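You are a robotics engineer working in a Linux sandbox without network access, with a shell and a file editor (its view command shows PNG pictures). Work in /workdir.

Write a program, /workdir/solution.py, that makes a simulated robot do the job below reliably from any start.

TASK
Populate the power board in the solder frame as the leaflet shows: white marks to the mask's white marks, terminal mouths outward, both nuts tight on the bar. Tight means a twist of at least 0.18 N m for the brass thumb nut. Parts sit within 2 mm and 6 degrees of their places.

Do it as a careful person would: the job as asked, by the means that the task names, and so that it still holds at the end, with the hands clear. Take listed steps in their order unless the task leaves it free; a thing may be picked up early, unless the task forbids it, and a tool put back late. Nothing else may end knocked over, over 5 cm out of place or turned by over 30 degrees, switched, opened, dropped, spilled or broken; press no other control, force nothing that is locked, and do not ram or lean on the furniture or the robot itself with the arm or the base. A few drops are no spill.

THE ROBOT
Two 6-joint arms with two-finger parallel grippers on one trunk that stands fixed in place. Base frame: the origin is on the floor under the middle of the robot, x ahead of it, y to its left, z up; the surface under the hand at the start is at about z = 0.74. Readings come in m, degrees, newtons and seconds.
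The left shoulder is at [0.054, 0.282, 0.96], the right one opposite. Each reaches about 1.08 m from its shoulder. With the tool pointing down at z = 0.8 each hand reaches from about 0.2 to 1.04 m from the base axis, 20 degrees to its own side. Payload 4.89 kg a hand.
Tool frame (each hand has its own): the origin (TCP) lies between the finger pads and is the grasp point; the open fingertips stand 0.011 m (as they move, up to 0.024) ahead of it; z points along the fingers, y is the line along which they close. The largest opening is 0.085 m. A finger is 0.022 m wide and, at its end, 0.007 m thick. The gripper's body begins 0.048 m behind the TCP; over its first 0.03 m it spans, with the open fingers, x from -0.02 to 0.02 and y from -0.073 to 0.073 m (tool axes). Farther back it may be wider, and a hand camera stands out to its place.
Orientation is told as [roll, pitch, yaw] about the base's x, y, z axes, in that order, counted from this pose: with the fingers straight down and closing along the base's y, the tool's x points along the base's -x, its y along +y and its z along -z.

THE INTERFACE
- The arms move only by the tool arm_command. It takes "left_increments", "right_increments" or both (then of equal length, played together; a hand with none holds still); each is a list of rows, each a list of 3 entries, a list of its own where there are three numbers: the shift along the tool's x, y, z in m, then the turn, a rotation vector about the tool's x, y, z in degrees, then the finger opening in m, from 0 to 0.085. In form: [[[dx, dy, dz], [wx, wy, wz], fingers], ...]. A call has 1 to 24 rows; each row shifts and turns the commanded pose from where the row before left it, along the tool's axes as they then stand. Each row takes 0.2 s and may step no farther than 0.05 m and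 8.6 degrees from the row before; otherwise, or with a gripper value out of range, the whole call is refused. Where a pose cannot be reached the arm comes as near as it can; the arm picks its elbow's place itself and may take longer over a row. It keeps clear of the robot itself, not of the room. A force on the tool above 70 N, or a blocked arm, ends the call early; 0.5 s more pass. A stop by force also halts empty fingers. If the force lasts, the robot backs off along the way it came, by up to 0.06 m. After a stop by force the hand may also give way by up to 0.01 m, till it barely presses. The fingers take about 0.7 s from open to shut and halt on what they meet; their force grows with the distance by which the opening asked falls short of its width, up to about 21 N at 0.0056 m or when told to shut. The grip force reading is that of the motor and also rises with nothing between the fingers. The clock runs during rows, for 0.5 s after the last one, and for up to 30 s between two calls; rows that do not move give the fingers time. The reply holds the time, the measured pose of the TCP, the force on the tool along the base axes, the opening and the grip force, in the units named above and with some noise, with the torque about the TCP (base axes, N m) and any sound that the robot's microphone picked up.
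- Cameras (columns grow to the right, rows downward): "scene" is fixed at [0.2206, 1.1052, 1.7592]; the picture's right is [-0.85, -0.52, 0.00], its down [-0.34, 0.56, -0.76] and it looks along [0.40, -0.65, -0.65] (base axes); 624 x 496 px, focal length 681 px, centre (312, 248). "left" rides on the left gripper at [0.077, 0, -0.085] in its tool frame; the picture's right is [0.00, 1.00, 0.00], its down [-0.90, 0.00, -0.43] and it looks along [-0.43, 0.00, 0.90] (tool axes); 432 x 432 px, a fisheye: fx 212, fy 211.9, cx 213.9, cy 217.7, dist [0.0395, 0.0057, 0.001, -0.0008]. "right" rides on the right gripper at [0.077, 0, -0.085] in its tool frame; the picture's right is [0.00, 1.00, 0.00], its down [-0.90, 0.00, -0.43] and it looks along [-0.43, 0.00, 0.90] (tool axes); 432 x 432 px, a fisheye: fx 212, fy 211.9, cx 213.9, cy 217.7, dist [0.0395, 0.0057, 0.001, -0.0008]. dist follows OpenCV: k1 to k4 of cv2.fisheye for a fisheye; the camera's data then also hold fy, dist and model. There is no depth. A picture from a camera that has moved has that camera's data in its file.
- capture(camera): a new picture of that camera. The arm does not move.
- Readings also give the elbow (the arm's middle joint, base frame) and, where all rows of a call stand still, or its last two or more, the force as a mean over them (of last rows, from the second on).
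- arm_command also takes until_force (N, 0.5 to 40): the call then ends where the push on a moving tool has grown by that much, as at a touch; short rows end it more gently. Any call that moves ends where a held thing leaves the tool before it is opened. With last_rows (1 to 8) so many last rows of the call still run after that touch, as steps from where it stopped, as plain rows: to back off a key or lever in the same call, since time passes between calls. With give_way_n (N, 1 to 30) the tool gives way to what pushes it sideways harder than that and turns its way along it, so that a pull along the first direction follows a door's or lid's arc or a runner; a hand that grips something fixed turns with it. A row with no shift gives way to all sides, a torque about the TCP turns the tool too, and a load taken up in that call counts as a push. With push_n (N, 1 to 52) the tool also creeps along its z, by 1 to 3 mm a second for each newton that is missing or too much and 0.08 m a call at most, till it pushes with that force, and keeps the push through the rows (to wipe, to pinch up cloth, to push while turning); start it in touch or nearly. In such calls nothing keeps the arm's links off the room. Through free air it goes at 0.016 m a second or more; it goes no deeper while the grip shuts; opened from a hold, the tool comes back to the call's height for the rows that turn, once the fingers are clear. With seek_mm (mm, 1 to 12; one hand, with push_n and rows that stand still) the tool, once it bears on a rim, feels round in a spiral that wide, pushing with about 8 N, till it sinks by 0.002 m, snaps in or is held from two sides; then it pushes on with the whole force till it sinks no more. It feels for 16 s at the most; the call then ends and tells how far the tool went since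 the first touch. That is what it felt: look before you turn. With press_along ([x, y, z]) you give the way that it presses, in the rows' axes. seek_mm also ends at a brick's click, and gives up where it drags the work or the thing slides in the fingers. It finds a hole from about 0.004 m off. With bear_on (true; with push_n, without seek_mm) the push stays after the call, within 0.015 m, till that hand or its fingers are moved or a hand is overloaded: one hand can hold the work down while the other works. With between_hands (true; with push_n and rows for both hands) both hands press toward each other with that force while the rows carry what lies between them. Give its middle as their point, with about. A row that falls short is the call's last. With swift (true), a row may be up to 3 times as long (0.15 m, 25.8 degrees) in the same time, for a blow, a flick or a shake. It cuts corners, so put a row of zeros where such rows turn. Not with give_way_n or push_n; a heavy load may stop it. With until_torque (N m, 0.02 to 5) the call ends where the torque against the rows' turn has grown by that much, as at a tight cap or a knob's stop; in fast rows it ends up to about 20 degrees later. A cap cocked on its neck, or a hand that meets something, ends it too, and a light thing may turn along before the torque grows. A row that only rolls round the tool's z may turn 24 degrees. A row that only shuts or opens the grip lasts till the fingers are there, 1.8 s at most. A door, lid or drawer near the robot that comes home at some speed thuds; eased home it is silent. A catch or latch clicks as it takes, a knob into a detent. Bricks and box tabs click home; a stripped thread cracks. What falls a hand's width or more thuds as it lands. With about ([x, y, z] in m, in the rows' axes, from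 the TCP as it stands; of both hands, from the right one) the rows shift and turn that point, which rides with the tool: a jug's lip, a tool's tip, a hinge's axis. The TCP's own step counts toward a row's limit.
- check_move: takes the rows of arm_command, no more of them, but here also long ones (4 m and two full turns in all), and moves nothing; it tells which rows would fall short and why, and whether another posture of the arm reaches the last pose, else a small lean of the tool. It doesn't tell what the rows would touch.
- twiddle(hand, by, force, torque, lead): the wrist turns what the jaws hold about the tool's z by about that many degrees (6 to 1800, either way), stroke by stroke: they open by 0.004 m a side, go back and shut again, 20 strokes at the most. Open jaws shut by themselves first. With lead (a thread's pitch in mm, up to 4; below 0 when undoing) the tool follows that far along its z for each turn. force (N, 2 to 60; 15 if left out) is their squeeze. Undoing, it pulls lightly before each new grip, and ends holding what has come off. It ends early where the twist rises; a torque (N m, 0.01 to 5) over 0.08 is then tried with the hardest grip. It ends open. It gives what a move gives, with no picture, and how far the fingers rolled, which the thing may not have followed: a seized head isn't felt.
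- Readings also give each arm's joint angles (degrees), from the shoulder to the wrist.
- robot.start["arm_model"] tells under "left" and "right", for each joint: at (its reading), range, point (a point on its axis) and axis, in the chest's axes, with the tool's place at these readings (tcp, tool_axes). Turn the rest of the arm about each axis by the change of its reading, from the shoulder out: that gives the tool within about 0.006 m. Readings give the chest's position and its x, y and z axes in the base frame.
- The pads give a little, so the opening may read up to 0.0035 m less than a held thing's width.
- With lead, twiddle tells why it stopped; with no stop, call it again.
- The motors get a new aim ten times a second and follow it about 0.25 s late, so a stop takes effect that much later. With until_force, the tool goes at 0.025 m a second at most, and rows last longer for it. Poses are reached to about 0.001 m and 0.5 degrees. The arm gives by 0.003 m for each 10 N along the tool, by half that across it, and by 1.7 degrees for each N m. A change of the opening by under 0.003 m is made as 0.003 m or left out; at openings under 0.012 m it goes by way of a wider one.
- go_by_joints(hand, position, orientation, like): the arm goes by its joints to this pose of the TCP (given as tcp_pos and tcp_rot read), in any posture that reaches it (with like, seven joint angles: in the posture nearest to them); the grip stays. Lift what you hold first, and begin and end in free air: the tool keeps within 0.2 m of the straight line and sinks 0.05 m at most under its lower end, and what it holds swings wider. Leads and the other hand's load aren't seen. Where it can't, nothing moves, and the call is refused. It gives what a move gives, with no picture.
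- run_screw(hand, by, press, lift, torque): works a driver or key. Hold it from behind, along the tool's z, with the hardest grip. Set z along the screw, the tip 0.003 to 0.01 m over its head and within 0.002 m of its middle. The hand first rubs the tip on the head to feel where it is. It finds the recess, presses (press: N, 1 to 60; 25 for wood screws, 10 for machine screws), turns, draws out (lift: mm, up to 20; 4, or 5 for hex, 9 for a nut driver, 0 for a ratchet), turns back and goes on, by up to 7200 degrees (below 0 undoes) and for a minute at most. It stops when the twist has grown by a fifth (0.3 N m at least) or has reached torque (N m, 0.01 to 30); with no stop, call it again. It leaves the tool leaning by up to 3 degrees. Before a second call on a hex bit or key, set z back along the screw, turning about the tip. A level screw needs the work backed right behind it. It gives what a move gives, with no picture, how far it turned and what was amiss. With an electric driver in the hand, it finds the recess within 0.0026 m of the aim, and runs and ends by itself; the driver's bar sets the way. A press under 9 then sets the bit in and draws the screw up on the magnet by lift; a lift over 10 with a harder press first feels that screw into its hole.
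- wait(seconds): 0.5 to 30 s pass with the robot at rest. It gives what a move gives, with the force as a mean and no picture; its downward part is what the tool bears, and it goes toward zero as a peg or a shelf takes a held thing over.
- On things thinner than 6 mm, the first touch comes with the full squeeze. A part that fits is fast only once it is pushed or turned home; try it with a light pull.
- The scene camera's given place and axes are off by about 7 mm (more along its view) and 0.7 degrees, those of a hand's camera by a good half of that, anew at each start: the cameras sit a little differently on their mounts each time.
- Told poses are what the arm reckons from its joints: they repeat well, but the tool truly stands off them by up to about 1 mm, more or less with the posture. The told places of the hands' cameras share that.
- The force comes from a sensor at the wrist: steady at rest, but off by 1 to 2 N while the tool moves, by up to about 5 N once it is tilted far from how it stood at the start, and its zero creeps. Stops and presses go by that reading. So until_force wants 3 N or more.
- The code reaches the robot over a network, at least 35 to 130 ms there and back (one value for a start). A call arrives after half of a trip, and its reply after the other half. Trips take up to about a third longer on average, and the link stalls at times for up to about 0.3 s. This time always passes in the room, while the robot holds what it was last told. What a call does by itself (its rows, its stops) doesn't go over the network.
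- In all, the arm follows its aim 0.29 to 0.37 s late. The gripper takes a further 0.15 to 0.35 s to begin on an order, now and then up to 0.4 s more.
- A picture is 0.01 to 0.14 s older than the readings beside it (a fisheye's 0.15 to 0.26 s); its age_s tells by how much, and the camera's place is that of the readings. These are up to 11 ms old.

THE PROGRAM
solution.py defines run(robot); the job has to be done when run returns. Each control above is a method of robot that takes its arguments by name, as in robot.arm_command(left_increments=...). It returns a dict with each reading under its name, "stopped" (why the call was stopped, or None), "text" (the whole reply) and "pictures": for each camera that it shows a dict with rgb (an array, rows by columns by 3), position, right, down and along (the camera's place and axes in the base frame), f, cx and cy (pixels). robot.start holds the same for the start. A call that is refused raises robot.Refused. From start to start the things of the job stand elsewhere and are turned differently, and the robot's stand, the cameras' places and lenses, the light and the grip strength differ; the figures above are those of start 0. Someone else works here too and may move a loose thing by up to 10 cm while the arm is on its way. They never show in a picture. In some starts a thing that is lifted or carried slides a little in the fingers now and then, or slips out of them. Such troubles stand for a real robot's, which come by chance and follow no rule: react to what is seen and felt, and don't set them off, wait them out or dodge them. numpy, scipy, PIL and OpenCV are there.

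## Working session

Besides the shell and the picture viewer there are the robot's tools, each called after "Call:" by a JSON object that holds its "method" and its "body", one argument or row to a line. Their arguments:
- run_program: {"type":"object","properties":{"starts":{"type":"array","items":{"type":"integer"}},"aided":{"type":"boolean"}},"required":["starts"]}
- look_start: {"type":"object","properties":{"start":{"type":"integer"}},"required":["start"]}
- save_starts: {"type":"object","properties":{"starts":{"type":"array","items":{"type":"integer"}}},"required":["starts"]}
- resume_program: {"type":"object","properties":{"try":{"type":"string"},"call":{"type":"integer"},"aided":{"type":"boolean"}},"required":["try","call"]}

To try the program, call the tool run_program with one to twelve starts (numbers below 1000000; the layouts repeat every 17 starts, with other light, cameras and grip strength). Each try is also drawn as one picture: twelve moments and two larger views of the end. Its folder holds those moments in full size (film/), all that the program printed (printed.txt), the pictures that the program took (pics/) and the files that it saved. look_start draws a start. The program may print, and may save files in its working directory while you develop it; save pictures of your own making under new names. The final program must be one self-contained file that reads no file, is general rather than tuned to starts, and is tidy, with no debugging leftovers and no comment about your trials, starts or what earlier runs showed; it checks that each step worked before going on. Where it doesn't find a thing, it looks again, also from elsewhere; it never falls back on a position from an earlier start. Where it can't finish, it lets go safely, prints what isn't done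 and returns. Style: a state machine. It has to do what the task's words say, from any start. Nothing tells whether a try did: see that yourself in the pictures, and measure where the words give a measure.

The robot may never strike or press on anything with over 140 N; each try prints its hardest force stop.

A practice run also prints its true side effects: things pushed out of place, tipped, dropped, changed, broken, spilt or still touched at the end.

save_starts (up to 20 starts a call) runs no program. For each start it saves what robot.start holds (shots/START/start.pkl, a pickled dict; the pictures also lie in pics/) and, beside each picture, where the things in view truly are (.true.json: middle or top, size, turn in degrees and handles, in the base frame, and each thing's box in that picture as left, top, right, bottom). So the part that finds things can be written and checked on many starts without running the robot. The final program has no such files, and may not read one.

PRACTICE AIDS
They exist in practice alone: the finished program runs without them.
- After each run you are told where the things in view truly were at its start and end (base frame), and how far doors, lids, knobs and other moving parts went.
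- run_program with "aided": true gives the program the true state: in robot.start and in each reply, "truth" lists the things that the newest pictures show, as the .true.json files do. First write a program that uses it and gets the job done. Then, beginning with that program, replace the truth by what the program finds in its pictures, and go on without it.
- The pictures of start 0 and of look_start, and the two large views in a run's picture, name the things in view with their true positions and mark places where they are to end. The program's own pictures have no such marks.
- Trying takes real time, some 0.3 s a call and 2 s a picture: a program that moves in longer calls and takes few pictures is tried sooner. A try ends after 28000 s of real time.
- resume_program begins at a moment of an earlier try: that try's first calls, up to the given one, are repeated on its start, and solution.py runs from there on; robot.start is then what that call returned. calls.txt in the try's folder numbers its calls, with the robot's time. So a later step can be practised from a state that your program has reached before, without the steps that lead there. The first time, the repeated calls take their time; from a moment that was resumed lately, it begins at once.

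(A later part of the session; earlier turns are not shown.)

```bash
cd /workdir; wc -l src/*.py; cat dev/cfg.py; cat solution.py; cat /tmp/d4.py
```

```text
    97 src/a_geometry.py
    79 src/b_robot_model.py
   251 src/c_fitting.py
   276 src/d_kinds.py
   249 src/e_finding.py
   388 src/f_world.py
   238 src/g_arm.py
   479 src/h_grips.py
   689 src/i_job.py
  2746 total
CROPS=False
SKIP=0
STOP=lambda j,name,rob: rob.clock>4500
exec(open('/workdir/dev/harness.py').read())
exec(open('/workdir/dev/harness.py').read()); LOG[0]=io.StringIO()
import sys; CFG.pop('STOP')
def pickable(w,t):
    rel=Relief(w,t.at,t)
    return [round(max(rate_pick(s,t,g,rel).max() for s in SIDES),1) for g in [grips_for(t)]+last_resorts(t)]
for spec in sys.argv[1:]:
    rd,n=spec.split(':'); j=snapshot(rd,int(n),None,'plan'); w=j.world; t=j.thing
    for it in range(4):
        t0=time.time(); pk=pickable(w,t); p=plan_shove(w,t)
        _print(rd,mm(t.at).round(),np.array(pk),p and (p[0],mm(p[1][:3,3]).round(),p[1][:3,2].round(2),mm(p[2]).round()),'%.1fs'%(time.time()-t0))
        if not p or max(pk)>-40: break
        t.T=shift(p[2]*35/46)@t.T
```

```bash
cd /workdir; cat src/h_grips.py
```

```text
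# ---------------------------------------------------------------- choosing grips

NO_WAY = -99.0
PICK_PLAY, PLACE_PLAY, NUT_OPENING, SHOVE = 5 * MM, 2.5 * MM, 34 * MM, 40 * MM


@lru_cache
def gripper_points(width, play):
    """Points on the edges of a gripper that stands open by play around a thing of this width."""
    points = []
    for k, piece in enumerate(gripper_pieces(width + play)):
        faces = ConvexHull(piece).simplices
        for a, b in {tuple(sorted(pair)) for pair in np.vstack([faces[:, :2], faces[:, 1:], faces[:, ::2]])}:
            if k < 2 and min(piece[a, 2], piece[b, 2]) < piece[:, 2].max() and np.any(piece[a, :2] != piece[b, :2]):
                continue
            step = 0.0025 if k < 4 else 0.008 if k < 11 else 0.02
            points.append(np.linspace(piece[a], piece[b], int(np.linalg.norm(piece[a] - piece[b]) / step) + 2))
    points = np.vstack(points) + (tip_reach(width) - tip_reach(width + play)) * Z
    return points[np.unique(np.round(points / (1.2 * MM)), axis=0, return_index=True)[1]]


@lru_cache
def gripper_boxes(width):
    """Middles and half sizes of boxes that hold the gripper as it comes, shuts, opens and leaves."""
    boxes = []
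    for k, (shut, wide) in enumerate(zip(gripper_pieces(width), gripper_pieces(width + 8 * MM))):
        both, margin = np.vstack([shut, wide, wide - 0.025 * Z]), (0.7 if k < 4 else 3) * MM
        boxes.append([(both.max(0) + both.min(0)) / 2, np.ptp(both, axis=0) / 2 + margin])
    return np.array(boxes, np.float32).transpose(1, 0, 2)


def grippers_clear(steps, width, other_width, count=None, spare=0.0):
    """For a stack of poses of one gripper in the frame of another: do their first pieces stay apart?"""
    def parted(R, t, mine, theirs):
        centres, sizes = theirs[0] @ R.transpose(0, 2, 1) + t[:, None], theirs[1] @ abs(R).transpose(0, 2, 1)
        return (abs(centres[:, None] - mine[0][:, None]) > sizes[:, None] + mine[1][:, None] + spare).any(3)

    a, b = gripper_boxes(width)[:, :count], gripper_boxes(other_width)[:, :count]
    R, t = steps[:, :3, :3].astype(np.float32), steps[:, :3, 3].astype(np.float32)
    back = parted(R.transpose(0, 2, 1), -np.einsum("nij,ni->nj", R, t), b, a)
    return (parted(R, t, a, b) | back.transpose(0, 2, 1)).all((1, 2))


class Grips:
    """Ways to hold a thing: tool poses in its frame, the width between the pads, and how firm the hold is.

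    With rake, the tool stands that far off the thing's middle, and the shutting fingers draw the thing in.
    """

    def __init__(self, tools, widths, merits, rake=0.0):
        self.tools, self.widths, self.merits, self.rake = np.array(tools), np.array(widths), np.array(merits), rake

    def __getitem__(self, chosen):
        return Grips(self.tools[chosen], self.widths[chosen], self.merits[chosen], self.rake)

    def raking(self, rake):
        return Grips(np.concatenate([self.tools @ shift(0, way * rake, 0) for way in (1, -1)]),
                     np.tile(self.widths, 2), np.tile(self.merits, 2), rake)


def contact_patch(solid, closing, up):
    """Points of the face that a pad bears on, moved to the solid's middle plane."""
    across, depth = np.cross(up, closing), solid @ closing
    face = solid[depth > depth.max() - 0.45 * MM] @ np.array([across, up]).T
    grid = block(np.arange(-24, 24.1), np.arange(-23.5, 40), [0])[:, :2] * MM + [face[:, 0].mean(), 0]
    grid = grid[inside(face, grid, 0.2 * MM)]
    return grid[:, :1] * across + grid[:, 1:] * up + (depth.max() + depth.min()) / 2 * closing


def pad_depth(points, tools, width):
    """For a stack of tool poses: how far within the pads' outline these points lie."""
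    p = np.einsum("npi,nij->npj", points - tools[:, None, :3, 3], tools[:, :3, :3])
    behind = tip_reach(width) - p[..., 2]
    return np.minimum.reduce([11 * MM - abs(p[..., 0]), behind, 37 * MM - behind])


def hold_merit(patch, tools, width):
    """For a stack of tool poses: how well the pads hold this patch against turning and pushing."""
    depth = pad_depth(patch, tools, width)
    weight = (depth > MM) + 1e-9
    middle = weight @ patch / weight.sum(1)[:, None]
    spread = np.sqrt(np.sum(weight * np.sum((patch - middle[:, None]) ** 2, 2), 1) / weight.sum(1))
    lever = np.linalg.norm((middle - patch.mean(0))[:, :2], axis=1)
    deep = 0.5 * np.minimum(depth.max(1) / (8 * MM), 1) + 0.4 * (np.minimum(depth.max(1) / (11 * MM), 1) - 1)
    merit = np.minimum(spread / (4.5 * MM), 1) + deep - lever / (25 * MM)
    return np.where((depth.max(1) > 3.5 * MM) & (spread > 1.8 * MM), merit, NO_WAY)


@lru_cache
def grips_of(kind, endwise):
    """The grips on a kind's sides, or those on its top and its leads."""
    tools, widths, merits, up = [], [], [], Y if endwise else Z
    tilts = range(-180, 180, 15) if kind in PARTS else range(-50, 51, 10)
    for closing, solid in kind.ends if endwise else kind.faces:
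        width, patch = round(float(np.ptp(solid @ closing)), 4), contact_patch(solid, closing, up)
        width = next((known for known in set(widths) if abs(known - width) < 0.5 * MM), width)
        poses = []
        for tilt in tilts:
            T = axes(closing, -up, patch.mean(0)) @ turn(Y, tilt)
            first = put(inv(T), patch)[:, 2].min() - 0.5 * MM - tip_reach(width)
            poses += [T @ shift(aside * MM, 0, first + depth * MM)
                      for aside in range(-16, 17, 4) for depth in (5, 7.5, 10, 13, 16, 20, 25)]
        poses = np.array(poses)
        merit = hold_merit(patch, poses, width)
        if endwise:
            leads = np.array([[x, y, 0] for x, y in kind.leads]) * MM * (not kind.round)
            merit[pad_depth(leads, poses, width).max(1) < 2.5 * MM] = NO_WAY
        poses, merit = poses[merit > 0], merit[merit > 0]
        poses, merit = np.concatenate([poses, poses @ turn(Z, 180)]), np.tile(merit, 2)
        for other in kind.solids[:1] if kind is BAR else kind.solids:
            if not inside(other, patch.mean(0)[None])[0]:
                corners = np.vstack(gripper_pieces(width)) if kind in LARGE else gripper_points(width, 0.0)[::2]
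                points = put_each(poses, corners)
                clear = (points[..., 2].min(1) > other[:, 2].max() + 3 * MM if kind in LARGE
                         else ~inside(other, points, 0.2 * MM).any(1))
                poses, merit = poses[clear], merit[clear]
        tools, widths, merits = tools + list(poses), widths + [width] * len(poses), merits + list(merit)
    if kind.borders:
        tools = np.array(tools)
        stripe_shows = np.clip(1.5 * unit(tools[:, :2, :3] @ LENS)[:, 0], -1, 0) * (tools[:, 2, 2] < -0.55)
        merits = merits - 0.3 * stripe_shows - 0.15
    return all_round(Grips(tools, widths, merits)) if kind is BAR else Grips(tools, widths, merits)


def all_round(grips):
    """The grips on the bar's middle, and the like from its other sides and between its pads."""
    tips = grips.tools[:, :3, :3] @ (tip_reach(grips.widths[0]) * Z) + grips.tools[:, :3, 3]
    plain = grips[(abs(tips[:, 0]) < 3 * MM) & (grips.tools[:, 2, 2] < -0.85)]
    sets = [(grips, 0, 0)] + [(plain, x * MM, roll) for roll in (0, 90, 180, 270)
                              for x in ((0, -50, 50) if roll else (-50, -35, 35, 50))]
    return Grips(np.concatenate([shift(x, 0, 0) @ turn(X, roll) @ some.tools for some, x, roll in sets]),
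                 np.concatenate([some.widths - 6 * MM * (roll % 180 > 0) for some, _, roll in sets]),
                 np.concatenate([some.merits - 12 * abs(x) for some, x, _ in sets]))


def grips_for(thing, endwise=False):
    """The grips of its kind; on a round thing that lies, so turned that some of them close level."""
    grips, up = grips_of(thing.kind, endwise), thing.T[2, :3]
    if not thing.kind.borders or abs(up[2]) > 0.9:
        return grips
    return Grips(turn(Z, np.degrees(np.arctan2(up[1], up[0]))) @ grips.tools, grips.widths, grips.merits)


def last_resorts(thing):
    """Sets of grips for a part that no plain grip can take: by its ends, and raking it in."""
    sides, ends = grips_for(thing), [grips_for(thing, True)] if thing.kind.ends else []
    return ends + [grips.raking(rake * MM) for rake in (10, 19) for grips in [sides] + ends]


def ease(side, tools):
    """For a stack of tool poses: up to 0 the more easily the arm takes them, NO_WAY if it cannot."""
    q = posture(side, tools)
    value = (np.minimum(q["spare"] / 0.03, 1) - 1) * 0.25 - (q["roll"] / 166) ** 4 * 0.2 - (q["swing"] / 72) ** 4 * 0.3
    return np.where(reaches(side, tools), value, NO_WAY)


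def rate(side, T, grips, relief, play, enough):
    """How good each grip is for taking or leaving a thing at pose T; enough is the room that would do."""
    tools = T @ grips.tools
    tilt = np.degrees(np.arccos(np.clip(-tools[:, 2, 2], -1, 1)))
    value = np.full(len(tools), NO_WAY)
    k = np.flatnonzero(tilt < 56)
    value[k] = (grips.merits[k] - 0.8 * (tilt[k] / 45) ** 2 - 0.6 * abs(tools[k, 2, 1]) * (T[2, 2] < 0.9)
                + np.minimum(ease(side, tools[k]), ease(side, raised(tools[k], 0.03))))
    for width in np.unique(grips.widths):
        points = gripper_points(width, play)
        for sample in (points[points[:, 2] > points[:, 2].max() - MM], points[::7], points) if relief else ():
            k = np.flatnonzero((value > NO_WAY / 2) & (grips.widths == width))
            room = np.concatenate([relief.room(tools[part], sample) for part in np.array_split(k, len(k) // 800 + 1)])
            value[k] += np.where(room > 0, (np.minimum(room / enough, 1) - 1) * (sample is points), NO_WAY)
    return value


def rate_pick(side, thing, grips, relief):
    """How good each grip is for taking a thing; none is that is like two which failed there. Over a tray, the other
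    hand must be able to hold that down."""
    value = np.min([rate(side, thing.T, grips, relief, PICK_PLAY + more, 4 * MM)
                    for more in {0.0, grips.rake, 2 * grips.rake}], 0)
    tools = thing.T @ grips.tools
    failures = sum((np.linalg.norm(tools[:, :3, 3] - T[:3, 3], axis=1) < 0.025) & (abs(tools[:, :3, 1] @ T[:3, 1]) > 0.9)
                   for T in relief.world.failed_grips)
    value[failures >= 2] = NO_WAY
    if relief.world.tray_of(thing):
        value[tools[:, 1, 2] * (1 if side == "left" else -1) > 0.2] = NO_WAY
        pin = plan_pin(relief.world, other_side(side), thing, tools[np.argmax(value)], grips.widths[np.argmax(value)])
        value += 4 * min(pin[1] - 0.5, 0) if pin else NO_WAY
    return value


def leeway(side, T, grips, relief):
    """For each grip on a thing at pose T: up to 0 the better it would still do if it turned out deeper or turned."""
    tools = raised(T, -1.5 * MM) @ grips.tools
    value = 0.8 * np.clip(posture(side, tools)["spare"] / 0.04 - 1, -1, 0)
    for width in np.unique(grips.widths):
        points, k = gripper_points(width, 0.0), grips.widths == width
        value[k] -= 0.35 * (relief.room(tools[k], points[points[:, 2] > points[:, 2].max() - MM]) <= 0)
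    return value


def rate_place(side, goals, grips, relief, sink=1.2 * MM, play=PLACE_PLAY):
    """For each grip, the value of the best of these equally good goals, and which that is.

    sink and play are what is kept in hand for a grip that turns out deeper or wider than it was meant.
    """
    values = np.array([rate(side, T, grips, relief, play, 2 * MM) + (sink > 0 and leeway(side, T, grips, relief))
                       for T in raised(np.array(goals), -sink)])
    return values.max(0), values.argmax(0)


def meeting(kind, left, right, station):
    """Given both tools' poses in a held thing's frame: its easiest pose over the station, or None."""
    down, across = unit(left[:3, 2] + right[:3, 2]), unit(right[:3, 2] - left[:3, 2])
    poses = np.array([turn(Z, a) @ turn(Y, b) @ turn(X, c) @ axes(Y, -Z) @ inv(axes(across, down))
                      for a in (0, 20, -20, 40, -40) for b in (0, 20, -20, 40, -40) for c in (0, 15, -15)])
    corners = np.vstack([put(tool, np.vstack(gripper_pieces(0.04))) for tool in (left, right)] + [kind.corners])
    poses[:, :3, 3] = station
    poses[:, 2, 3] = SAFE - (poses[:, 2, :3] @ corners.T).min(1)
    value = -0.003 * np.array([angle_between(poses[0], T) for T in poses]) - 3 * (poses[:, 2, 3] - SAFE)
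    for side, tool in zip(SIDES, (left, right)):
        value += np.minimum(ease(side, poses @ tool), ease(side, poses @ tool @ shift(0, 0, -0.09)))
        value += 0.5 * np.minimum((poses @ tool)[:, 0, 2], 0)
    return poses[np.argmax(value)] if value.max() > NO_WAY / 2 else None


def spread_sample(values, count):
    """Indices of usable values: all of the best ones, and ever fewer of the rest."""
    order = np.argsort(-values)[:np.sum(values > NO_WAY / 2)]
    return order[np.unique((np.linspace(0, 1, count) ** 2 * (len(order) - 1)).astype(int))] if len(order) else order


def best_handover(kind, side, giving, give_values, taking, take_values, station, spare=0.0):
    """The best pair of grips for passing a thing from this side's hand to the other: (value, give, take, pose)."""
    givers = spread_sample(give_values, 260)
    takers = spread_sample(take_values, 260 if len(givers) > 20 else 3000)
    a, b = (index.ravel() for index in np.meshgrid(givers, takers))
    facing = np.sum(giving.tools[a, :3, 2] * taking.tools[b, :3, 2], 1)
    value = give_values[a] + take_values[b] - 0.4 * facing ** 2
    order = np.argsort(-value)
    order = order[(facing[order] < 0.58) & (facing[order] > -0.72)]
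    tries = 0
    for chunk in np.array_split(order, len(order) // 1500 + 1):
        steps = np.linalg.inv(giving.tools[a[chunk]]) @ taking.tools[b[chunk]]
        widths = np.c_[giving.widths[a[chunk]], taking.widths[b[chunk]]]
        clear = np.ones(len(chunk), bool)
        for pair in np.unique(widths, axis=0):
            for count in (4, None):
                k = clear & (widths == pair).all(1)
                clear[k] = grippers_clear(steps[k], *pair, count, spare)
        for k in chunk[clear]:
            tools = [giving.tools[a[k]], taking.tools[b[k]]]
            T, tries = meeting(kind, *(tools if side == "left" else tools[::-1]), station), tries + 1
            if T is not None:
                return value[k], a[k], b[k], T
            if tries > 60:
                return None
    return None


def other_side(side):
    return SIDES[side == "left"]


def plan_carry(world, thing, grips, goals, station=None, sink=1.2 * MM):
    """The best first grip for bringing a thing to one of the goals: (value, side, grip), or None.

    With a station, the thing may be passed from hand to hand there.
    """
    here, there = Relief(world, thing.at, thing), Relief(world, goals[0][:3, 3], thing)
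    picks = {side: rate_pick(side, thing, grips, here) for side in SIDES}
    places = {side: rate_place(side, goals, grips, there, sink)[0] for side in SIDES}
    plans = []
    for side in SIDES:
        direct = picks[side] + places[side]
        plans.append((direct.max(), side, np.argmax(direct)))
        if station is not None:
            pair = best_handover(thing.kind, side, grips, picks[side], grips, places[other_side(side)], station, MM)
            plans += [(pair[0] - 0.7, side, pair[1])] if pair else []
    value, side, k = max(plans)
    return (value, side, grips[[k]]) if value > NO_WAY / 2 else None


def open_space(world, skip):
    """A chart of how far each cell is from the table's edge and from the things on it."""
    free = world.table.astype(np.uint8)
    for thing in world.things:
        if thing not in skip:
            paint(free, thing.T, thing.kind.corners, 0)
    return cv2.distanceTransform(free, cv2.DIST_L2, 5) * CHART_STEP


def middle_ground(world):
    """A chart that is up to 0 the better both arms reach a cell from above, and the farther it is from the edge."""
    beyond = sum(np.maximum(np.linalg.norm(CHART_GRID - HIP[:2] * [1, s], axis=-1) - 0.84, 0) for s in (1, -1))
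    return 6 * (np.minimum(open_space(world, world.things) - 0.16, 0) - beyond)


def choose_station(world):
    """A place that both arms reach and where a part that slips lands on the table, off the frame."""
    points = chart_points(0.0)
    space = open_space(world, [thing for thing in world.things if thing.kind is not FRAME])
    value = np.minimum(space, 0.045) * 8 + np.minimum(space, 0.08) * 4 + middle_ground(world) - 2.5 * abs(points[..., 1])
    return points[np.unravel_index(np.argmax(value), CHART_SHAPE)]


def resting_spots(world, kind, lie, skip, count=1200):
    """Poses, turned from lie about the upright, at which a thing lies free; and how good each is."""
    small, space = kind in PARTS, open_space(world, skip)
    corners = put(pose(lie[:3, :3]), kind.corners)
    rim = along_loop(corners[hull_order(corners[:, :2])] * [1, 1, 0], 0.008)[0]
    cells = chart_points(0.0)[::5, ::5][space[::5, ::5] > 0.008]
    liking = (middle_ground(world)[chart_cells(cells)] * (1 if small else 0.2)
              - np.linalg.norm((cells - lie[:3, 3])[:, :2], axis=1))
    turns = np.array([turn(Z, yaw) for yaw in range(0, 360, 30 if small else 15)])
    room = np.array([space[chart_cells(cells[:, None] + put(T, np.vstack([rim, rim * 0.7, rim * 0.35])))].min(1)
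                     for T in turns])
    k, cell = np.nonzero(room > 0.005)
    values = np.minimum(room[k, cell] / (0.03 if small else 0.015), 1) + liking[cell]
    best = np.argsort(-values)[:count * 3:3]
    poses = turns[k[best]] @ lie
    poses[:, :3, 3] = cells[cell[best]] - corners[:, 2].min() * Z
    return poses, values[best]


def best_reach(side, poses, grips, values):
    """For a stack of poses of a thing: the best value that this arm gets there with one of these grips."""
    k = spread_sample(values, 40)
    tools = poses[:, None] @ grips.tools[k]
    return np.max(values[k] + ease(side, tools), 1, initial=NO_WAY)


def plan_shift(world, thing, grips, goals=(), station=None, least=NO_WAY):
    """A free spot to put a thing down first, from which it can be brought to a goal with a value above the least:
    (spot, plan), or None."""
    here = Relief(world, thing.at, thing)
    picks = {side: rate_pick(side, thing, grips, here) for side in SIDES}
    if max(values.max() for values in picks.values()) < NO_WAY / 2:
        return None
    poses, values = resting_spots(world, thing.kind, thing.T, [thing] * (thing.kind in LARGE))
    values = values + np.maximum(*(best_reach(side, poses, grips, picks[side]) for side in SIDES))
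    if goals and thing.kind in LARGE:
        there = Relief(world, goals[0][:3, 3], thing)
        ends = {side: rate_place(side, goals, grips, there)[0] for side in SIDES}
        values = values + np.maximum(*(best_reach(side, poses, grips, ends[side]) for side in SIDES))
    was, tried = thing.T, []
    for spot in poses[np.argsort(-values)[:np.sum(values > NO_WAY / 2)]]:
        if len(tried) < 6 and all(apart(spot, T) > 0.03 or angle_between(spot, T) > 40 for T in tried):
            tried.append(spot)
            plan, thing.T = plan_carry(world, thing, grips, [spot], sink=-MM), spot
            onward = plan and goals and plan_carry(world, thing, grips_for(thing), goals, station)
            thing.T = was
            if plan and not goals or onward and onward[0] > least:
                return spot, plan
    return None


def plan_inland(world, side, thing, tool, width):
    """The tool poses by which a part that was taken near the table's edge comes in from it, low over what lies there."""
    inland, relief = open_space(world, world.things), Relief(world, thing.at, thing)
    points = np.vstack([gripper_points(width, 0.0)[::2]] + [put(inv(tool) @ thing.T, share * thing.kind.corners)
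                                                            for share in (0.5, 1)])
    ways = [(min(inland[chart_cells(thing.at + step)], 0.13) - height - 0.1 * length, height, step)
            for height in (0.02, 0.03, 0.04, 0.055) for length in (0.04, 0.07, 0.1)
            for step in length * around(np.arange(0.0, 360, 20))]
    for value, height, step in sorted(ways, key=itemgetter(0), reverse=True):
        way = np.array([shift(share * step + height * Z) @ tool for share in np.linspace(0, 1, 11)])
        if value < inland[chart_cells(thing.at)] - 0.02:
            break
        if reaches(side, way).all() and relief.room(raised(way, -6 * MM), points).min() > 4 * MM:
            return [way[0], way[-1]]
    return []


def fists(yaw_step, tilts):
    """Poses of a shut gripper whose fingertips are at the origin."""
    return np.array([turn(Z, yaw) @ turn(Y, tilt) @ pose(HAND_DOWN) @ turn(Z, roll) @ shift(0, 0, -tip_reach(0.0))
                     for yaw in range(0, 360, yaw_step) for tilt in tilts for roll in (0, 90, 180, 270)])


def plan_shove(world, thing):
    """How shut fingers can push a thing toward the open: (side, tool pose beside it, their shift), or None."""
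    relief, corners = Relief(world, thing.at, thing), put(thing.T, np.vstack(thing.kind.solids))
    rim, way = along_loop(corners[hull_order(corners[:, :2])] * [1, 1, 0], 0.006, 2 * MM)
    rim, inward = rim + (thing.at[2] - 3 * MM) * Z, np.cross(way, Z)
    inward *= np.sign(np.sum(inward * (thing.at - rim), 1))[:, None]
    inland, hands, points = open_space(world, world.things), fists(15, (0, 15, 30, 45)), gripper_points(0.0, 0.0)[::2]
    crowd = cv2.GaussianBlur(world.heights([other for other in world.things if other is not thing]), (0, 0),
                             0.05 / CHART_STEP)
    liking = 0.01 * middle_ground(world) - crowd

    def rooms(margin, step):
        return relief.room(np.array([shift(point) for point in rim - margin * inward + step]), np.zeros((1, 3)))

    def gain(step):
        touching = [np.sum(rooms(-0.003, share * step) <= 0) for share in (0, 0.3, 0.6, 1)]
        if max(touching) > 1.5 * touching[0] or inland[chart_cells(thing.at + step)] < 0.03:
            return NO_WAY
        return (rooms(0.009, step).mean(dtype=float) - rooms(0.009, 0.0).mean(dtype=float)
                + liking[chart_cells(thing.at + step)] - liking[chart_cells(thing.at)])

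    gains = np.where(rooms(0.017, 0.0) > 0.003, [gain(step) for step in SHOVE * inward], NO_WAY)
    for k in np.argsort(-gains)[:np.sum(gains > -2 * MM)]:
        step, start = (SHOVE + 0.006) * inward[k], rim[k] - 0.017 * inward[k]
        tools = np.concatenate([shift(start + aside * MM * way[k]) @ hands for aside in (0, 6, -6)])
        tools = tools[abs(inward[k] @ tools[:, :3, :2]).max(1) > 0.97]
        before, after = Relief(world, start), Relief(world, start, thing)
        room = np.min([before.room(tools, points)] + [after.room(shift(share * step) @ tools, points)
                                                      for share in (0.5, 1)], 0)
        values = [np.where(room > 0, np.minimum(ease(side, tools), ease(side, shift(step) @ tools))
                           + 100 * np.minimum(room, 0.004) - tools[:, 2, 2], NO_WAY) for side in SIDES]
        if np.max(values) > NO_WAY / 2:
            side, best = divmod(np.argmax(values), len(tools))
            return SIDES[side], tools[best], step
    return None


def plan_pin(world, side, thing, tool, width):
    """How this side's shut fingers hold down the tray of a part that the other hand's tool draws out:
    (tool pose, the share of its push that holds against the pull), or None."""
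    tray = world.tray_of(thing)
    half = FOAM.corners.max(0)
    spots = block(*(np.linspace(-1, 1, n) * (size - 0.012) for n, size in zip((14, 9), half)), [half[2]])
    part = put(inv(tray.T), thing.at)
    levers = np.min([(half + way * spots) / np.maximum(half + way * part, MM) for way in (1, -1)], 0)[:, :2].min(1)
    hands = fists(20, (20, 35, 50))
    tools = np.array([shift(spot) for spot in put(tray.T, spots)])[:, None] @ hands
    wrists = [posture(arm, T)["centre"] for arm, T in ((side, tools), (other_side(side), tool))]
    apart_y = (wrists[0] - wrists[1])[..., 1] * (1 if side == "left" else -1)
    value = (np.log(np.minimum(levers, 0.7))[:, None] + 0.6 * tools[..., 2, 2] ** 2 + np.where(apart_y > 0.2, 0, NO_WAY)
             + np.minimum(ease(side, tools), ease(side, tools @ shift(0, 0, -0.08)))).ravel()
    best = np.argsort(-value)[:np.sum(value > NO_WAY / 2)]
    relief = Relief(world, tray.at, tray)
    for chunk in np.array_split(best, len(best) // 300 + 1):
        poses = tools.reshape(-1, 4, 4)[chunk]
        free = relief.room(poses, gripper_points(0.0, 0.0)) > 3 * MM
        for lift in (0.0, 0.03):
            free &= grippers_clear(inv(raised(tool, lift)) @ poses, width, 0.0, None, 0.008)
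        if free.any():
            return poses[free][0], levers[chunk[free][0] // len(hands)]
    return None


def plan_stroke(world, side, nut):
    """The longest run of tool poses, 10 degrees apart, in which this arm can turn a nut clockwise on its stud."""
    relief, best = Relief(world, nut.at, nut), []
    for tilt in (0, 10, -10, 20, -20, 30, -30):
        grip = axes(Y, -Z) @ turn(Y, tilt) @ shift(0, 0, 3.5 * MM - tip_reach(0.025))
        tools = np.array([flat(*nut.at, yaw_of(nut.T) - yaw) @ grip for yaw in range(0, 720, 10)])
        usable = reaches(side, raised(tools, -THREAD)) & reaches(side, raised(tools, 0.015))
        usable &= relief.room(raised(tools, -THREAD), gripper_points(0.025, NUT_OPENING - 0.025)) > 0
        roll, run = posture(side, tools)["roll"], []
        for k, T in enumerate(tools):
            run = run + [T] if usable[k] and (abs(roll[k] - roll[k - 1]) < 90 if run else k % 3 == 0) else []
            best = run if len(run) > len(best) + 3 * (tilt != 0) else best
    return np.array(best[:(len(best) - 1) // 3 * 3 + 1])


def choose_gazes(world, side, target, distance, count, facing=0 * Z):
    """Tool poses that show a point from well spread sides, in the order of the wrist's roll; and their worth."""
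    choices = np.array(list(product(range(-180, 180, 20), (-25, -10, 5, 20, 32, 44), distance * np.array([1, 1.2, 1.5]),
                                    (-0.75, 0, 0.75))))
    tools = np.array([gaze(target, *choice) for choice in choices])
    points, rays = gripper_points(WIDEST, 0.0)[::3], unit(tools[:, :3, :3] @ LENS + tools[:, :3, 3] - target)
    value = (ease(side, tools) - abs(np.degrees(np.arccos(rays[:, 2])) - 38) / 45
             - 1.2 * (choices[:, 2] / distance - 1) - 0.4 * abs(choices[:, 3]))
    low = (tools[:, 2, :3] @ points.T).min(1) + tools[:, 2, 3]
    value[(low < LOW) | (world.leaflet_room(put_each(tools, points)).min(1) < 0.012)] = NO_WAY
    tops = world.heights([thing for thing in world.things if thing.kind in LARGE or thing.distance(target) > 0])
    sights = (target + block((-0.007, 0.007), (-0.007, 0.007), [0])[:, None, None]
              + rays[:, None] * np.arange(0.012, 0.08, 0.004)[:, None])
    value += 3 * rays @ facing - 2 * (tops[chart_cells(sights)] > sights[..., 2] - TABLE).any(2).mean(0)
    chosen, spread, worth = [], np.ones(len(tools)), 0.0
    while len(chosen) < count and value.max() > NO_WAY / 2:
        chosen.append(np.argmax(value + 2.2 * spread))
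        worth += 3 + value[chosen[-1]] + 2.2 * spread[chosen[-1]]
        spread = np.minimum(spread, np.linalg.norm(rays - rays[chosen[-1]], axis=1) * (count / 3.3))
        value[chosen[-1]] = NO_WAY
    return sorted(tools[chosen], key=lambda T: posture(side, T)["roll"]), worth
```

```bash
cd /workdir; cat src/i_job.py | sed -n 1,360p
```

```text
# ---------------------------------------------------------------- the job, as a state machine

SNUG, TIGHT = 0.12, 0.26
HOME = 2.3 * MM
MOST_TRIES, MOST_SURVEYS, MOST_SETBACKS = 14, 8, 80
NO_FIT = (ValueError, IndexError, QhullError, cv2.error)


class Step:
    """One thing to put in: the leaflet's step that it belongs to, its kind and its pose in the frame."""

    def __init__(self, stage, kind, at, height, yaw=0):
        self.stage, self.kind = stage, kind
        self.seat = flat(at[0] * MM, at[1] * MM, height, yaw)
        self.tries, self.thing = 0, None

    def goals(self, frame):
        return [frame.T @ self.seat @ turn(Z, yaw) for yaw in self.kind.alike]


def leaflet_steps():
    steps = [Step(2, BOARD, (0, 0), LEDGE * MM), Step(3, MASK, (0, 0), PLATE_TOP * MM)]
    steps += [Step(stage, kind, at, BOARD_TOP * MM - kind.bottom, yaw) for stage, kind, at, yaw in WINDOWS]
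    steps += [Step(8, BAR, (0, POSTS[0][1]), (SHOULDER + BAR_TOP) / 2 * MM)]
    return steps + [Step(9, NUT, at, BAR_TOP * MM + THREAD - NUT.bottom) for at in POSTS]


def overlap(thing, T, kind, margin):
    """Does a thing, seen from above, reach into the outline of another kind at pose T?"""
    other = Thing(kind, T)
    return any(a.distance(point) < margin for a, b in ((thing, other), (other, thing))
               for point in [b.at, *put(b.T, b.kind.corners[::max(len(b.kind.corners) // 24, 1)])])


class Job:
    """Each state is a method that does one thing, checks it and names the next state."""

    def __init__(self, robot):
        self.world = World()
        self.arms = {side: Arm(robot, side, self.world) for side in SIDES}
        for side, arm in self.arms.items():
            arm.partner = self.arms[other_side(side)]
        self.todo, self.done, self.review_due = leaflet_steps(), [], False
        self.state, self.surveys, self.setbacks, self.refusals = "calibrate", 0, 0, 0
        self.arm = self.arms["left"]
        self.thing = self.grip = self.goal = self.spot = self.station = self.passing = self.release = None
        self.aside, self.passes, self.misses, self.stroke, self.turns = False, 0, 0, None, 0

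    def run(self):
        while self.state != "done" and self.setbacks < MOST_SETBACKS:
            try:
                self.state = getattr(self, self.state)()
            except (Setback, self.arm.robot.Refused, *NO_FIT) as trouble:
                print(f"Setback in state {self.state}: {trouble}")
                self.setbacks, self.review_due = self.setbacks + 1, True
                self.state = "find_dropped" if isinstance(trouble, Dropped) else "recover"
        for step in self.todo:
            print(f"Not done: step {step.stage}, the {step.kind.name}.")

    @property
    def step(self):
        return self.todo[0]

    def goals(self):
        """The poses that the thing at hand is on its way to."""
        return [self.spot] if self.spot is not None else self.step.goals(self.world.frame)

    def use(self, arm):
        arm.partner.park()
        self.arm = arm
        return arm

    def pictures(self, target, distance, count, sides=SIDES, facing=0 * Z):
        """Views of a point from several sides, by the arm that is better placed for it."""
        offers = [(*choose_gazes(self.world, side, target, distance, count, facing), self.arms[side]) for side in sides]
        tools, _, arm = max(offers, key=lambda offer: offer[1] + 0.5 * (offer[2] is self.arm))
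        if not tools:
            raise Setback("the place cannot be seen from near")
        arm.partner.park()
        arm.opening, views = WIDEST, []
        for T in tools[::-1] if posture(arm.side, arm.T)["roll"] > 0 else tools:
            arm.travel(T, LOW)
            views.append(arm.look())
        self.arm = self.arm if self.arm.held else arm
        return views

    def overview(self, shifted=0.0):
        views = []
        for arm, columns in zip(self.arms.values(), ((0.4, 0.62, 0.18), (-0.26, -0.48, -0.04))):
            self.use(arm).opening = WIDEST
            for x, tilt, row in ((0.73, 0, columns), (1.0, 12, sorted(columns, key=abs))):
                for y in row:
                    arm.travel(within_reach(arm.side, gaze(np.array([x, y + shifted, TABLE]), 0, tilt, 0.27), 0.01))
                    views.append(arm.look())
        return views

    # ---- finding out where things are

    def calibrate(self):
        """Find the frame, and on it how each camera truly sits on its hand."""
        self.surveys += 1
        if self.surveys > MOST_SURVEYS / 2:
            return "finish"
        views = self.overview(0.03 * (self.surveys - 1))
        self.world.map_table(views)
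        T, score = match_flat(FRAME, chart(views, PLATE_TOP * MM, FRAME.colour))
        for arm in list(self.arms.values())[::-1]:
            far = views_of(T[:3, 3], [view for view in views if view.arm is arm])
            close = self.pictures(T[:3, 3] + 0.15 * (arm.rest[1, 3] - T[1, 3]) * Y, 0.17, 6, [arm.side])
            share, T, mount = fit_mount(T, close + far)
            if score < 0.25 or share < 0.58:
                return "calibrate"
            arm.mount, arm.blur = mount, 2
            views += close
            for view in views:
                view.mount(view.arm.mount)
        self.world.things = [Thing(FRAME, orient(FRAME, T, close)[0], FINE)]
        self.world.map_table(views)
        self.take_stock(views)
        return "choose"

    def take_stock(self, views):
        world = self.world
        world.things = [thing for thing in world.things if thing.kind is FRAME or thing.seat is not None]
        world.failed_grips = world.failed_grips[-1:]
        for kind in (FOAM, BAR, MASK, BOARD):
            if not world.all(kind):
                world.find_large(kind, views, HEIGHTS if self.step.kind is kind and self.step.tries else (0.0,))
        world.find_parts(views, world.frame.at, 2.0)
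        if self.step.kind in PARTS and all(thing.kind is not self.step.kind for thing in world.loose_parts()):
            world.suspect(self.step.kind, views, world.frame.at, 2.0)
        self.station = choose_station(world)

    def survey(self):
        """Look over the whole table again, from other places."""
        self.surveys += 1
        if self.surveys > MOST_SURVEYS:
            return "finish"
        views = self.overview(0.05 * (self.surveys % 3 - 1))
        views += self.pictures(self.world.frame.at, 0.17, 3)
        self.find_frame_in(views)
        self.take_stock(views)
        return "choose"

    def find_frame_in(self, views):
        world = self.world
        if world.fit_frame(views_of(world.frame.at, views), True):
            return True
        masked = any(mask.seat is not None for mask in world.all(MASK))
        kind = MASK if masked else FRAME
        T, score = match_flat(kind, chart(views, (MASK_TOP if masked else PLATE_TOP) * MM, kind.colour))
        was = world.frame.T
        world.move_frame(min(level(T, 0.0) @ FRAME.turns, key=lambda turned: angle_between(turned, was)))
        if score > 0.15 and world.fit_frame(views_of(world.frame.at, views), True):
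            return True
        world.move_frame(was)
        return False

    def find_frame(self):
        """The frame is not where it was: look for it with a free hand."""
        busy = [arm for arm in self.arms.values() if arm.held]
        sides = [busy[0].partner.side] if busy else SIDES
        self.step.tries += 1
        if self.find_frame_in(self.pictures(self.world.frame.at, 0.2, 3, sides)) and self.step.tries < MOST_TRIES:
            return "carry" if busy else "choose"
        return "set_down" if busy else "survey"

    def choose(self):
        """Choose the thing for the leaflet's next step."""
        self.aside, self.spot = False, None
        if self.todo and self.step.tries >= MOST_TRIES:
            return "finish"
        if self.review_due or not self.todo:
            return "review" if self.review_due else "finish"
        self.step.tries += 1
        kind, loose = self.step.kind, [thing for thing in self.world.things if thing.seat is None]
        needed = sum(step.kind is kind for step in self.todo)
        fitting = sorted((thing for thing in loose if thing.kind is kind), key=lambda thing: -thing.merit)[:needed]
        unsure = [thing for thing in loose if thing.kind in PARTS and thing.doubt > FINE
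                  and thing.kind.shades[0] == kind.shades[0]]
        if not fitting + unsure:
            return "survey"
        if self.step.tries % 4 == 0:
            fitting = fitting[::-1]
        self.thing = (fitting + sorted(unsure, key=lambda thing: thing.merit))[0]
        return "look"

    def look(self):
        """Close-ups of the thing and of what lies around it."""
        world, thing = self.world, self.thing
        if thing.kind in LARGE:
            views = self.pictures(thing.at, 0.18, 3)
            if world.fit_loose(thing, views, self.step.tries > 1) < 0.5:
                world.find_large(thing.kind, views, HEIGHTS)
                return "choose"
            thing.T, thing.doubt = orient(thing.kind, thing.T, views, 0.2)[0], FINE
            world.renew(views, thing.at, thing.kind.radius + 0.02)
            return "plan"
        views = self.pictures(thing.at, 0.145, 4)
        if (world.in_window(thing) or thing.at[2] > TABLE + BAR_TOP * MM) and world.fit_sunk(thing, views, True):
            return "plan"
        world.things.remove(thing)
        world.renew(views, thing.at, 0.06)
        there = [other for other in world.loose_parts() if other.distance(thing.at) < 0.012 and other.doubt == FINE]
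        found = [other for other in there if other.kind is thing.kind and world.fit_part(other, views)]
        if not there and thing.merit > 0.9 and world.frame.distance(thing.at) < 0 and world.fit_part(thing, views):
            thing.merit, thing.doubt, found = 0.9, FINE, [thing]
            world.things.append(thing)
        if not found:
            return "choose"
        thing = self.thing = min(found, key=lambda other: other.distance(thing.at))
        for end in (1, -1):
            if thing.sureness < 0.45:
                views += self.pictures(thing.at, 0.13, 2, facing=end * thing.T[:3, 2 - (abs(thing.T[2, 2]) > 0.9)])
                world.fit_part(thing, views[-5:])
                thing.T, thing.sureness = orient(thing.kind, thing.T, world.unhidden(views, thing.at, thing))
        if thing.sureness < 0.45 and world.tray_of(thing):
            standing = max(thing.T @ thing.kind.turns, key=lambda T: T[2, 2] + 0.1 * T[:3, 0] @ thing.T[:3, 0])
            thing.T = orient(thing.kind, standing, world.unhidden(views, thing.at, thing), 0.3)[0]
        return "plan" if self.aside or thing.kind is self.step.kind else "choose"

    # ---- moving a thing

    def plan(self):
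        """Choose a hand and a grip; first clear away what is in the way, or move the thing to a better place."""
        world, thing = self.world, self.thing
        self.spot, self.passes, self.misses = None, 0, 0
        goals = [] if self.aside else self.goals()
        others = [other for other in world.loose_parts() if other is not thing]
        for nut in world.all(NUT) if goals and thing.kind is NUT else ():
            if apart(nut.T, goals[0]) < THREAD + 3 * MM:
                self.thing = nut
                return "take_nut"
        blockers = [other for other in others if goals and overlap(other, goals[0], thing.kind, 0.004)
                    or thing.kind in LARGE and overlap(other, thing.T, thing.kind, -0.002)
                    and put(inv(thing.T), other.at)[2] > 0]
        station = self.station if thing.kind in PARTS or thing.T[2, 2] < 0.7 else None
        plan = None
        if not blockers or self.step.tries > 7:
            plan = goals and plan_carry(world, thing, grips_for(thing), goals, station)
            if not plan or plan[0] < 0.3:
                least = plan[0] + 0.2 if plan else NO_WAY
                self.spot, plan = plan_shift(world, thing, grips_for(thing), goals, station, least) or (None, plan)
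            if not plan and thing.kind in PARTS:
                shifts = (plan_shift(world, thing, grips) for grips in last_resorts(thing))
                self.spot, plan = next(filter(None, shifts), (None, None))
        if not plan:
            near = sorted((other for other in others if thing.distance(other.at) < 0.045),
                          key=lambda other: thing.distance(other.at))
            if self.aside or not blockers + near or not blockers and self.step.tries % 3 == 0:
                return "choose" if thing.kind in (BOARD, MASK) or world.in_window(thing) else "shove"
            self.thing, self.aside = (blockers + near)[self.step.tries // 3 % len(blockers or near)], True
            return "look"
        self.use(self.arms[plan[1]])
        self.grip = plan[2]
        return "pick"

    def shove(self):
        """With shut fingers, push the thing out to where the fingers can go round it."""
        plan = plan_shove(self.world, self.thing)
        if plan is None:
            return "choose"
        side, tool, step = plan
        arm = self.use(self.arms[side])
        arm.opening = 0.0
        arm.travel(within_reach(side, tool @ shift(0, 0, -0.035)))
        if arm.feel(tool) < 3 * MM:
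            arm.feel(shift(step) @ tool, 6.0)
            self.thing.T, self.thing.doubt = shift(0.8 * (arm.T - tool)[:3, 3]) @ self.thing.T, ROUGH
        arm.aim = arm.T
        arm.rise()
        return "look_again"

    def pick(self):
        """Come over the thing, make sure that it is still there, take it and lift it."""
        arm, thing, width = self.arm, self.thing, self.grip.widths[0]
        relief, goal = Relief(self.world, thing.at, thing), thing.T @ self.grip.tools
        plays = np.array([0.012, 0.009, 0.007, PICK_PLAY]) + 2 * self.grip.rake
        play = next((play for play in plays if relief.room(goal, gripper_points(width, play))[0] > MM), plays[-1])
        arm.opening = float(min(width + play, WIDEST))
        arm.travel(within_reach(arm.side, goal[0] @ shift(0, 0, -0.04)))
        if not self.world.in_window(thing) and not self.world.confirm(thing, arm.look()):
            return "look_again"
        goal = thing.T @ self.grip.tools[0]
        arm.follow([within_reach(arm.side, goal @ shift(0, 0, -0.028))])
        stuck = self.world.tray_of(thing)
        if arm.feel(goal) > 3 * MM or not arm.shut(thing, width, hardest=bool(stuck)):
            self.world.failed_grips.append(goal)
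            arm.fingers(width + play)
            arm.back_off(0.035)
            return "look_again"
        return "draw_out" if stuck else "lift"

    def draw_out(self):
        """Draw a part's leads out of the foam with a steady pull, while the other hand holds the tray down."""
        arm, holder = self.arm, self.arm.partner
        pin = plan_pin(self.world, holder.side, self.thing, arm.T, arm.width)
        if pin is None:
            return "lift"
        (tool, lever), idle, pulls = pin, arm.force[2], [0.0]
        holder.opening = 0.0
        holder.travel(holder.lifted(tool @ shift(0, 0, -0.08)), still=0)
        holder.follow([tool @ shift(0, 0, -0.025)])
        holder.feel(tool @ shift(0, 0, 0.004))
        try:
            holder.send([], still=5, push_n=min(17 / lever, 48), press_along=(-holder.T[2, :3]).tolist(), bear_on=True)
            while len(pulls) < 40 and (len(pulls) < 4 or max(pulls[-3:]) > 4.5):
                step = np.clip((11 + 0.2 * len(pulls) - pulls[-1]) * 0.3, -1, 2.5) * MM
                arm.send([raised(arm.aim, step)], still=14 if pulls[-1] > 4.5 else 3)
                pulls.append(idle - arm.force[2])
        finally:
            holder.back_off(0.08)
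            holder.aim = holder.T
            holder.park()
        if max(pulls[-3:]) > 4.5:
            arm.let_go()
        self.thing.tray = None
        arm.rise()
        return "inspect" if arm.held else "look_again"

    def lift(self):
        """Lift the thing, and see that it has come up alone and how it sits in the fingers."""
        arm, thing = self.arm, self.thing
        start, place = arm.T, thing.at
        if thing.kind in PARTS and all(tray.distance(place) > 0.01 for tray in self.world.all(FOAM)):
            arm.follow(plan_inland(self.world, arm.side, thing, arm.aim, arm.width), step=0.02)
        arm.rise()
        view = arm.look()
        if thing.kind in PARTS and not thing.tray:
            thing.tray = self.world.carried_tray(view, place, arm.T @ inv(start))
            if thing.tray:
                arm.feel(start)
                arm.let_go()
                arm.rise()
                return "plan"
        share, _ = arm.fit_grip([view], marks=self.spot is None)
        return "carry" if share > 0.55 else "inspect"

    def look_again(self):
        self.step.tries += 1
        return "finish" if self.step.tries >= MOST_TRIES else "survey" if self.step.tries == MOST_TRIES // 2 else "look"

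    def carry(self):
        """Decide from how the thing sits in the fingers: put it down with this grip, or pass it to the other hand."""
        arm, goals = self.use(self.arm), self.goals()
        held, relief = Grips([inv(arm.grip)], [arm.width], [1.0]), Relief(self.world, goals[0][:3, 3], self.thing)
        value, which = rate_place(arm.side, goals, held, relief, -1.3 * MM if self.spot is None else -3 * MM, 0.0)
        self.passing = None
        awkward = self.spot is None and self.passes < 3 and value[0] < (-0.9 if self.passes else -0.4)
        if awkward and self.thing.kind not in (BOARD, MASK):
            grips = grips_of(self.thing.kind, False)
            pair = best_handover(self.thing.kind, arm.side, held, np.zeros(1), grips,
                                 rate_place(arm.partner.side, goals, grips, relief)[0], self.station)
            if pair and pair[0] > value[0] + 0.8:
                self.passing = (grips[[pair[2]]], pair[3])
                return "hand_over"
        if value[0] < NO_WAY / 2:
            return "set_down"
```

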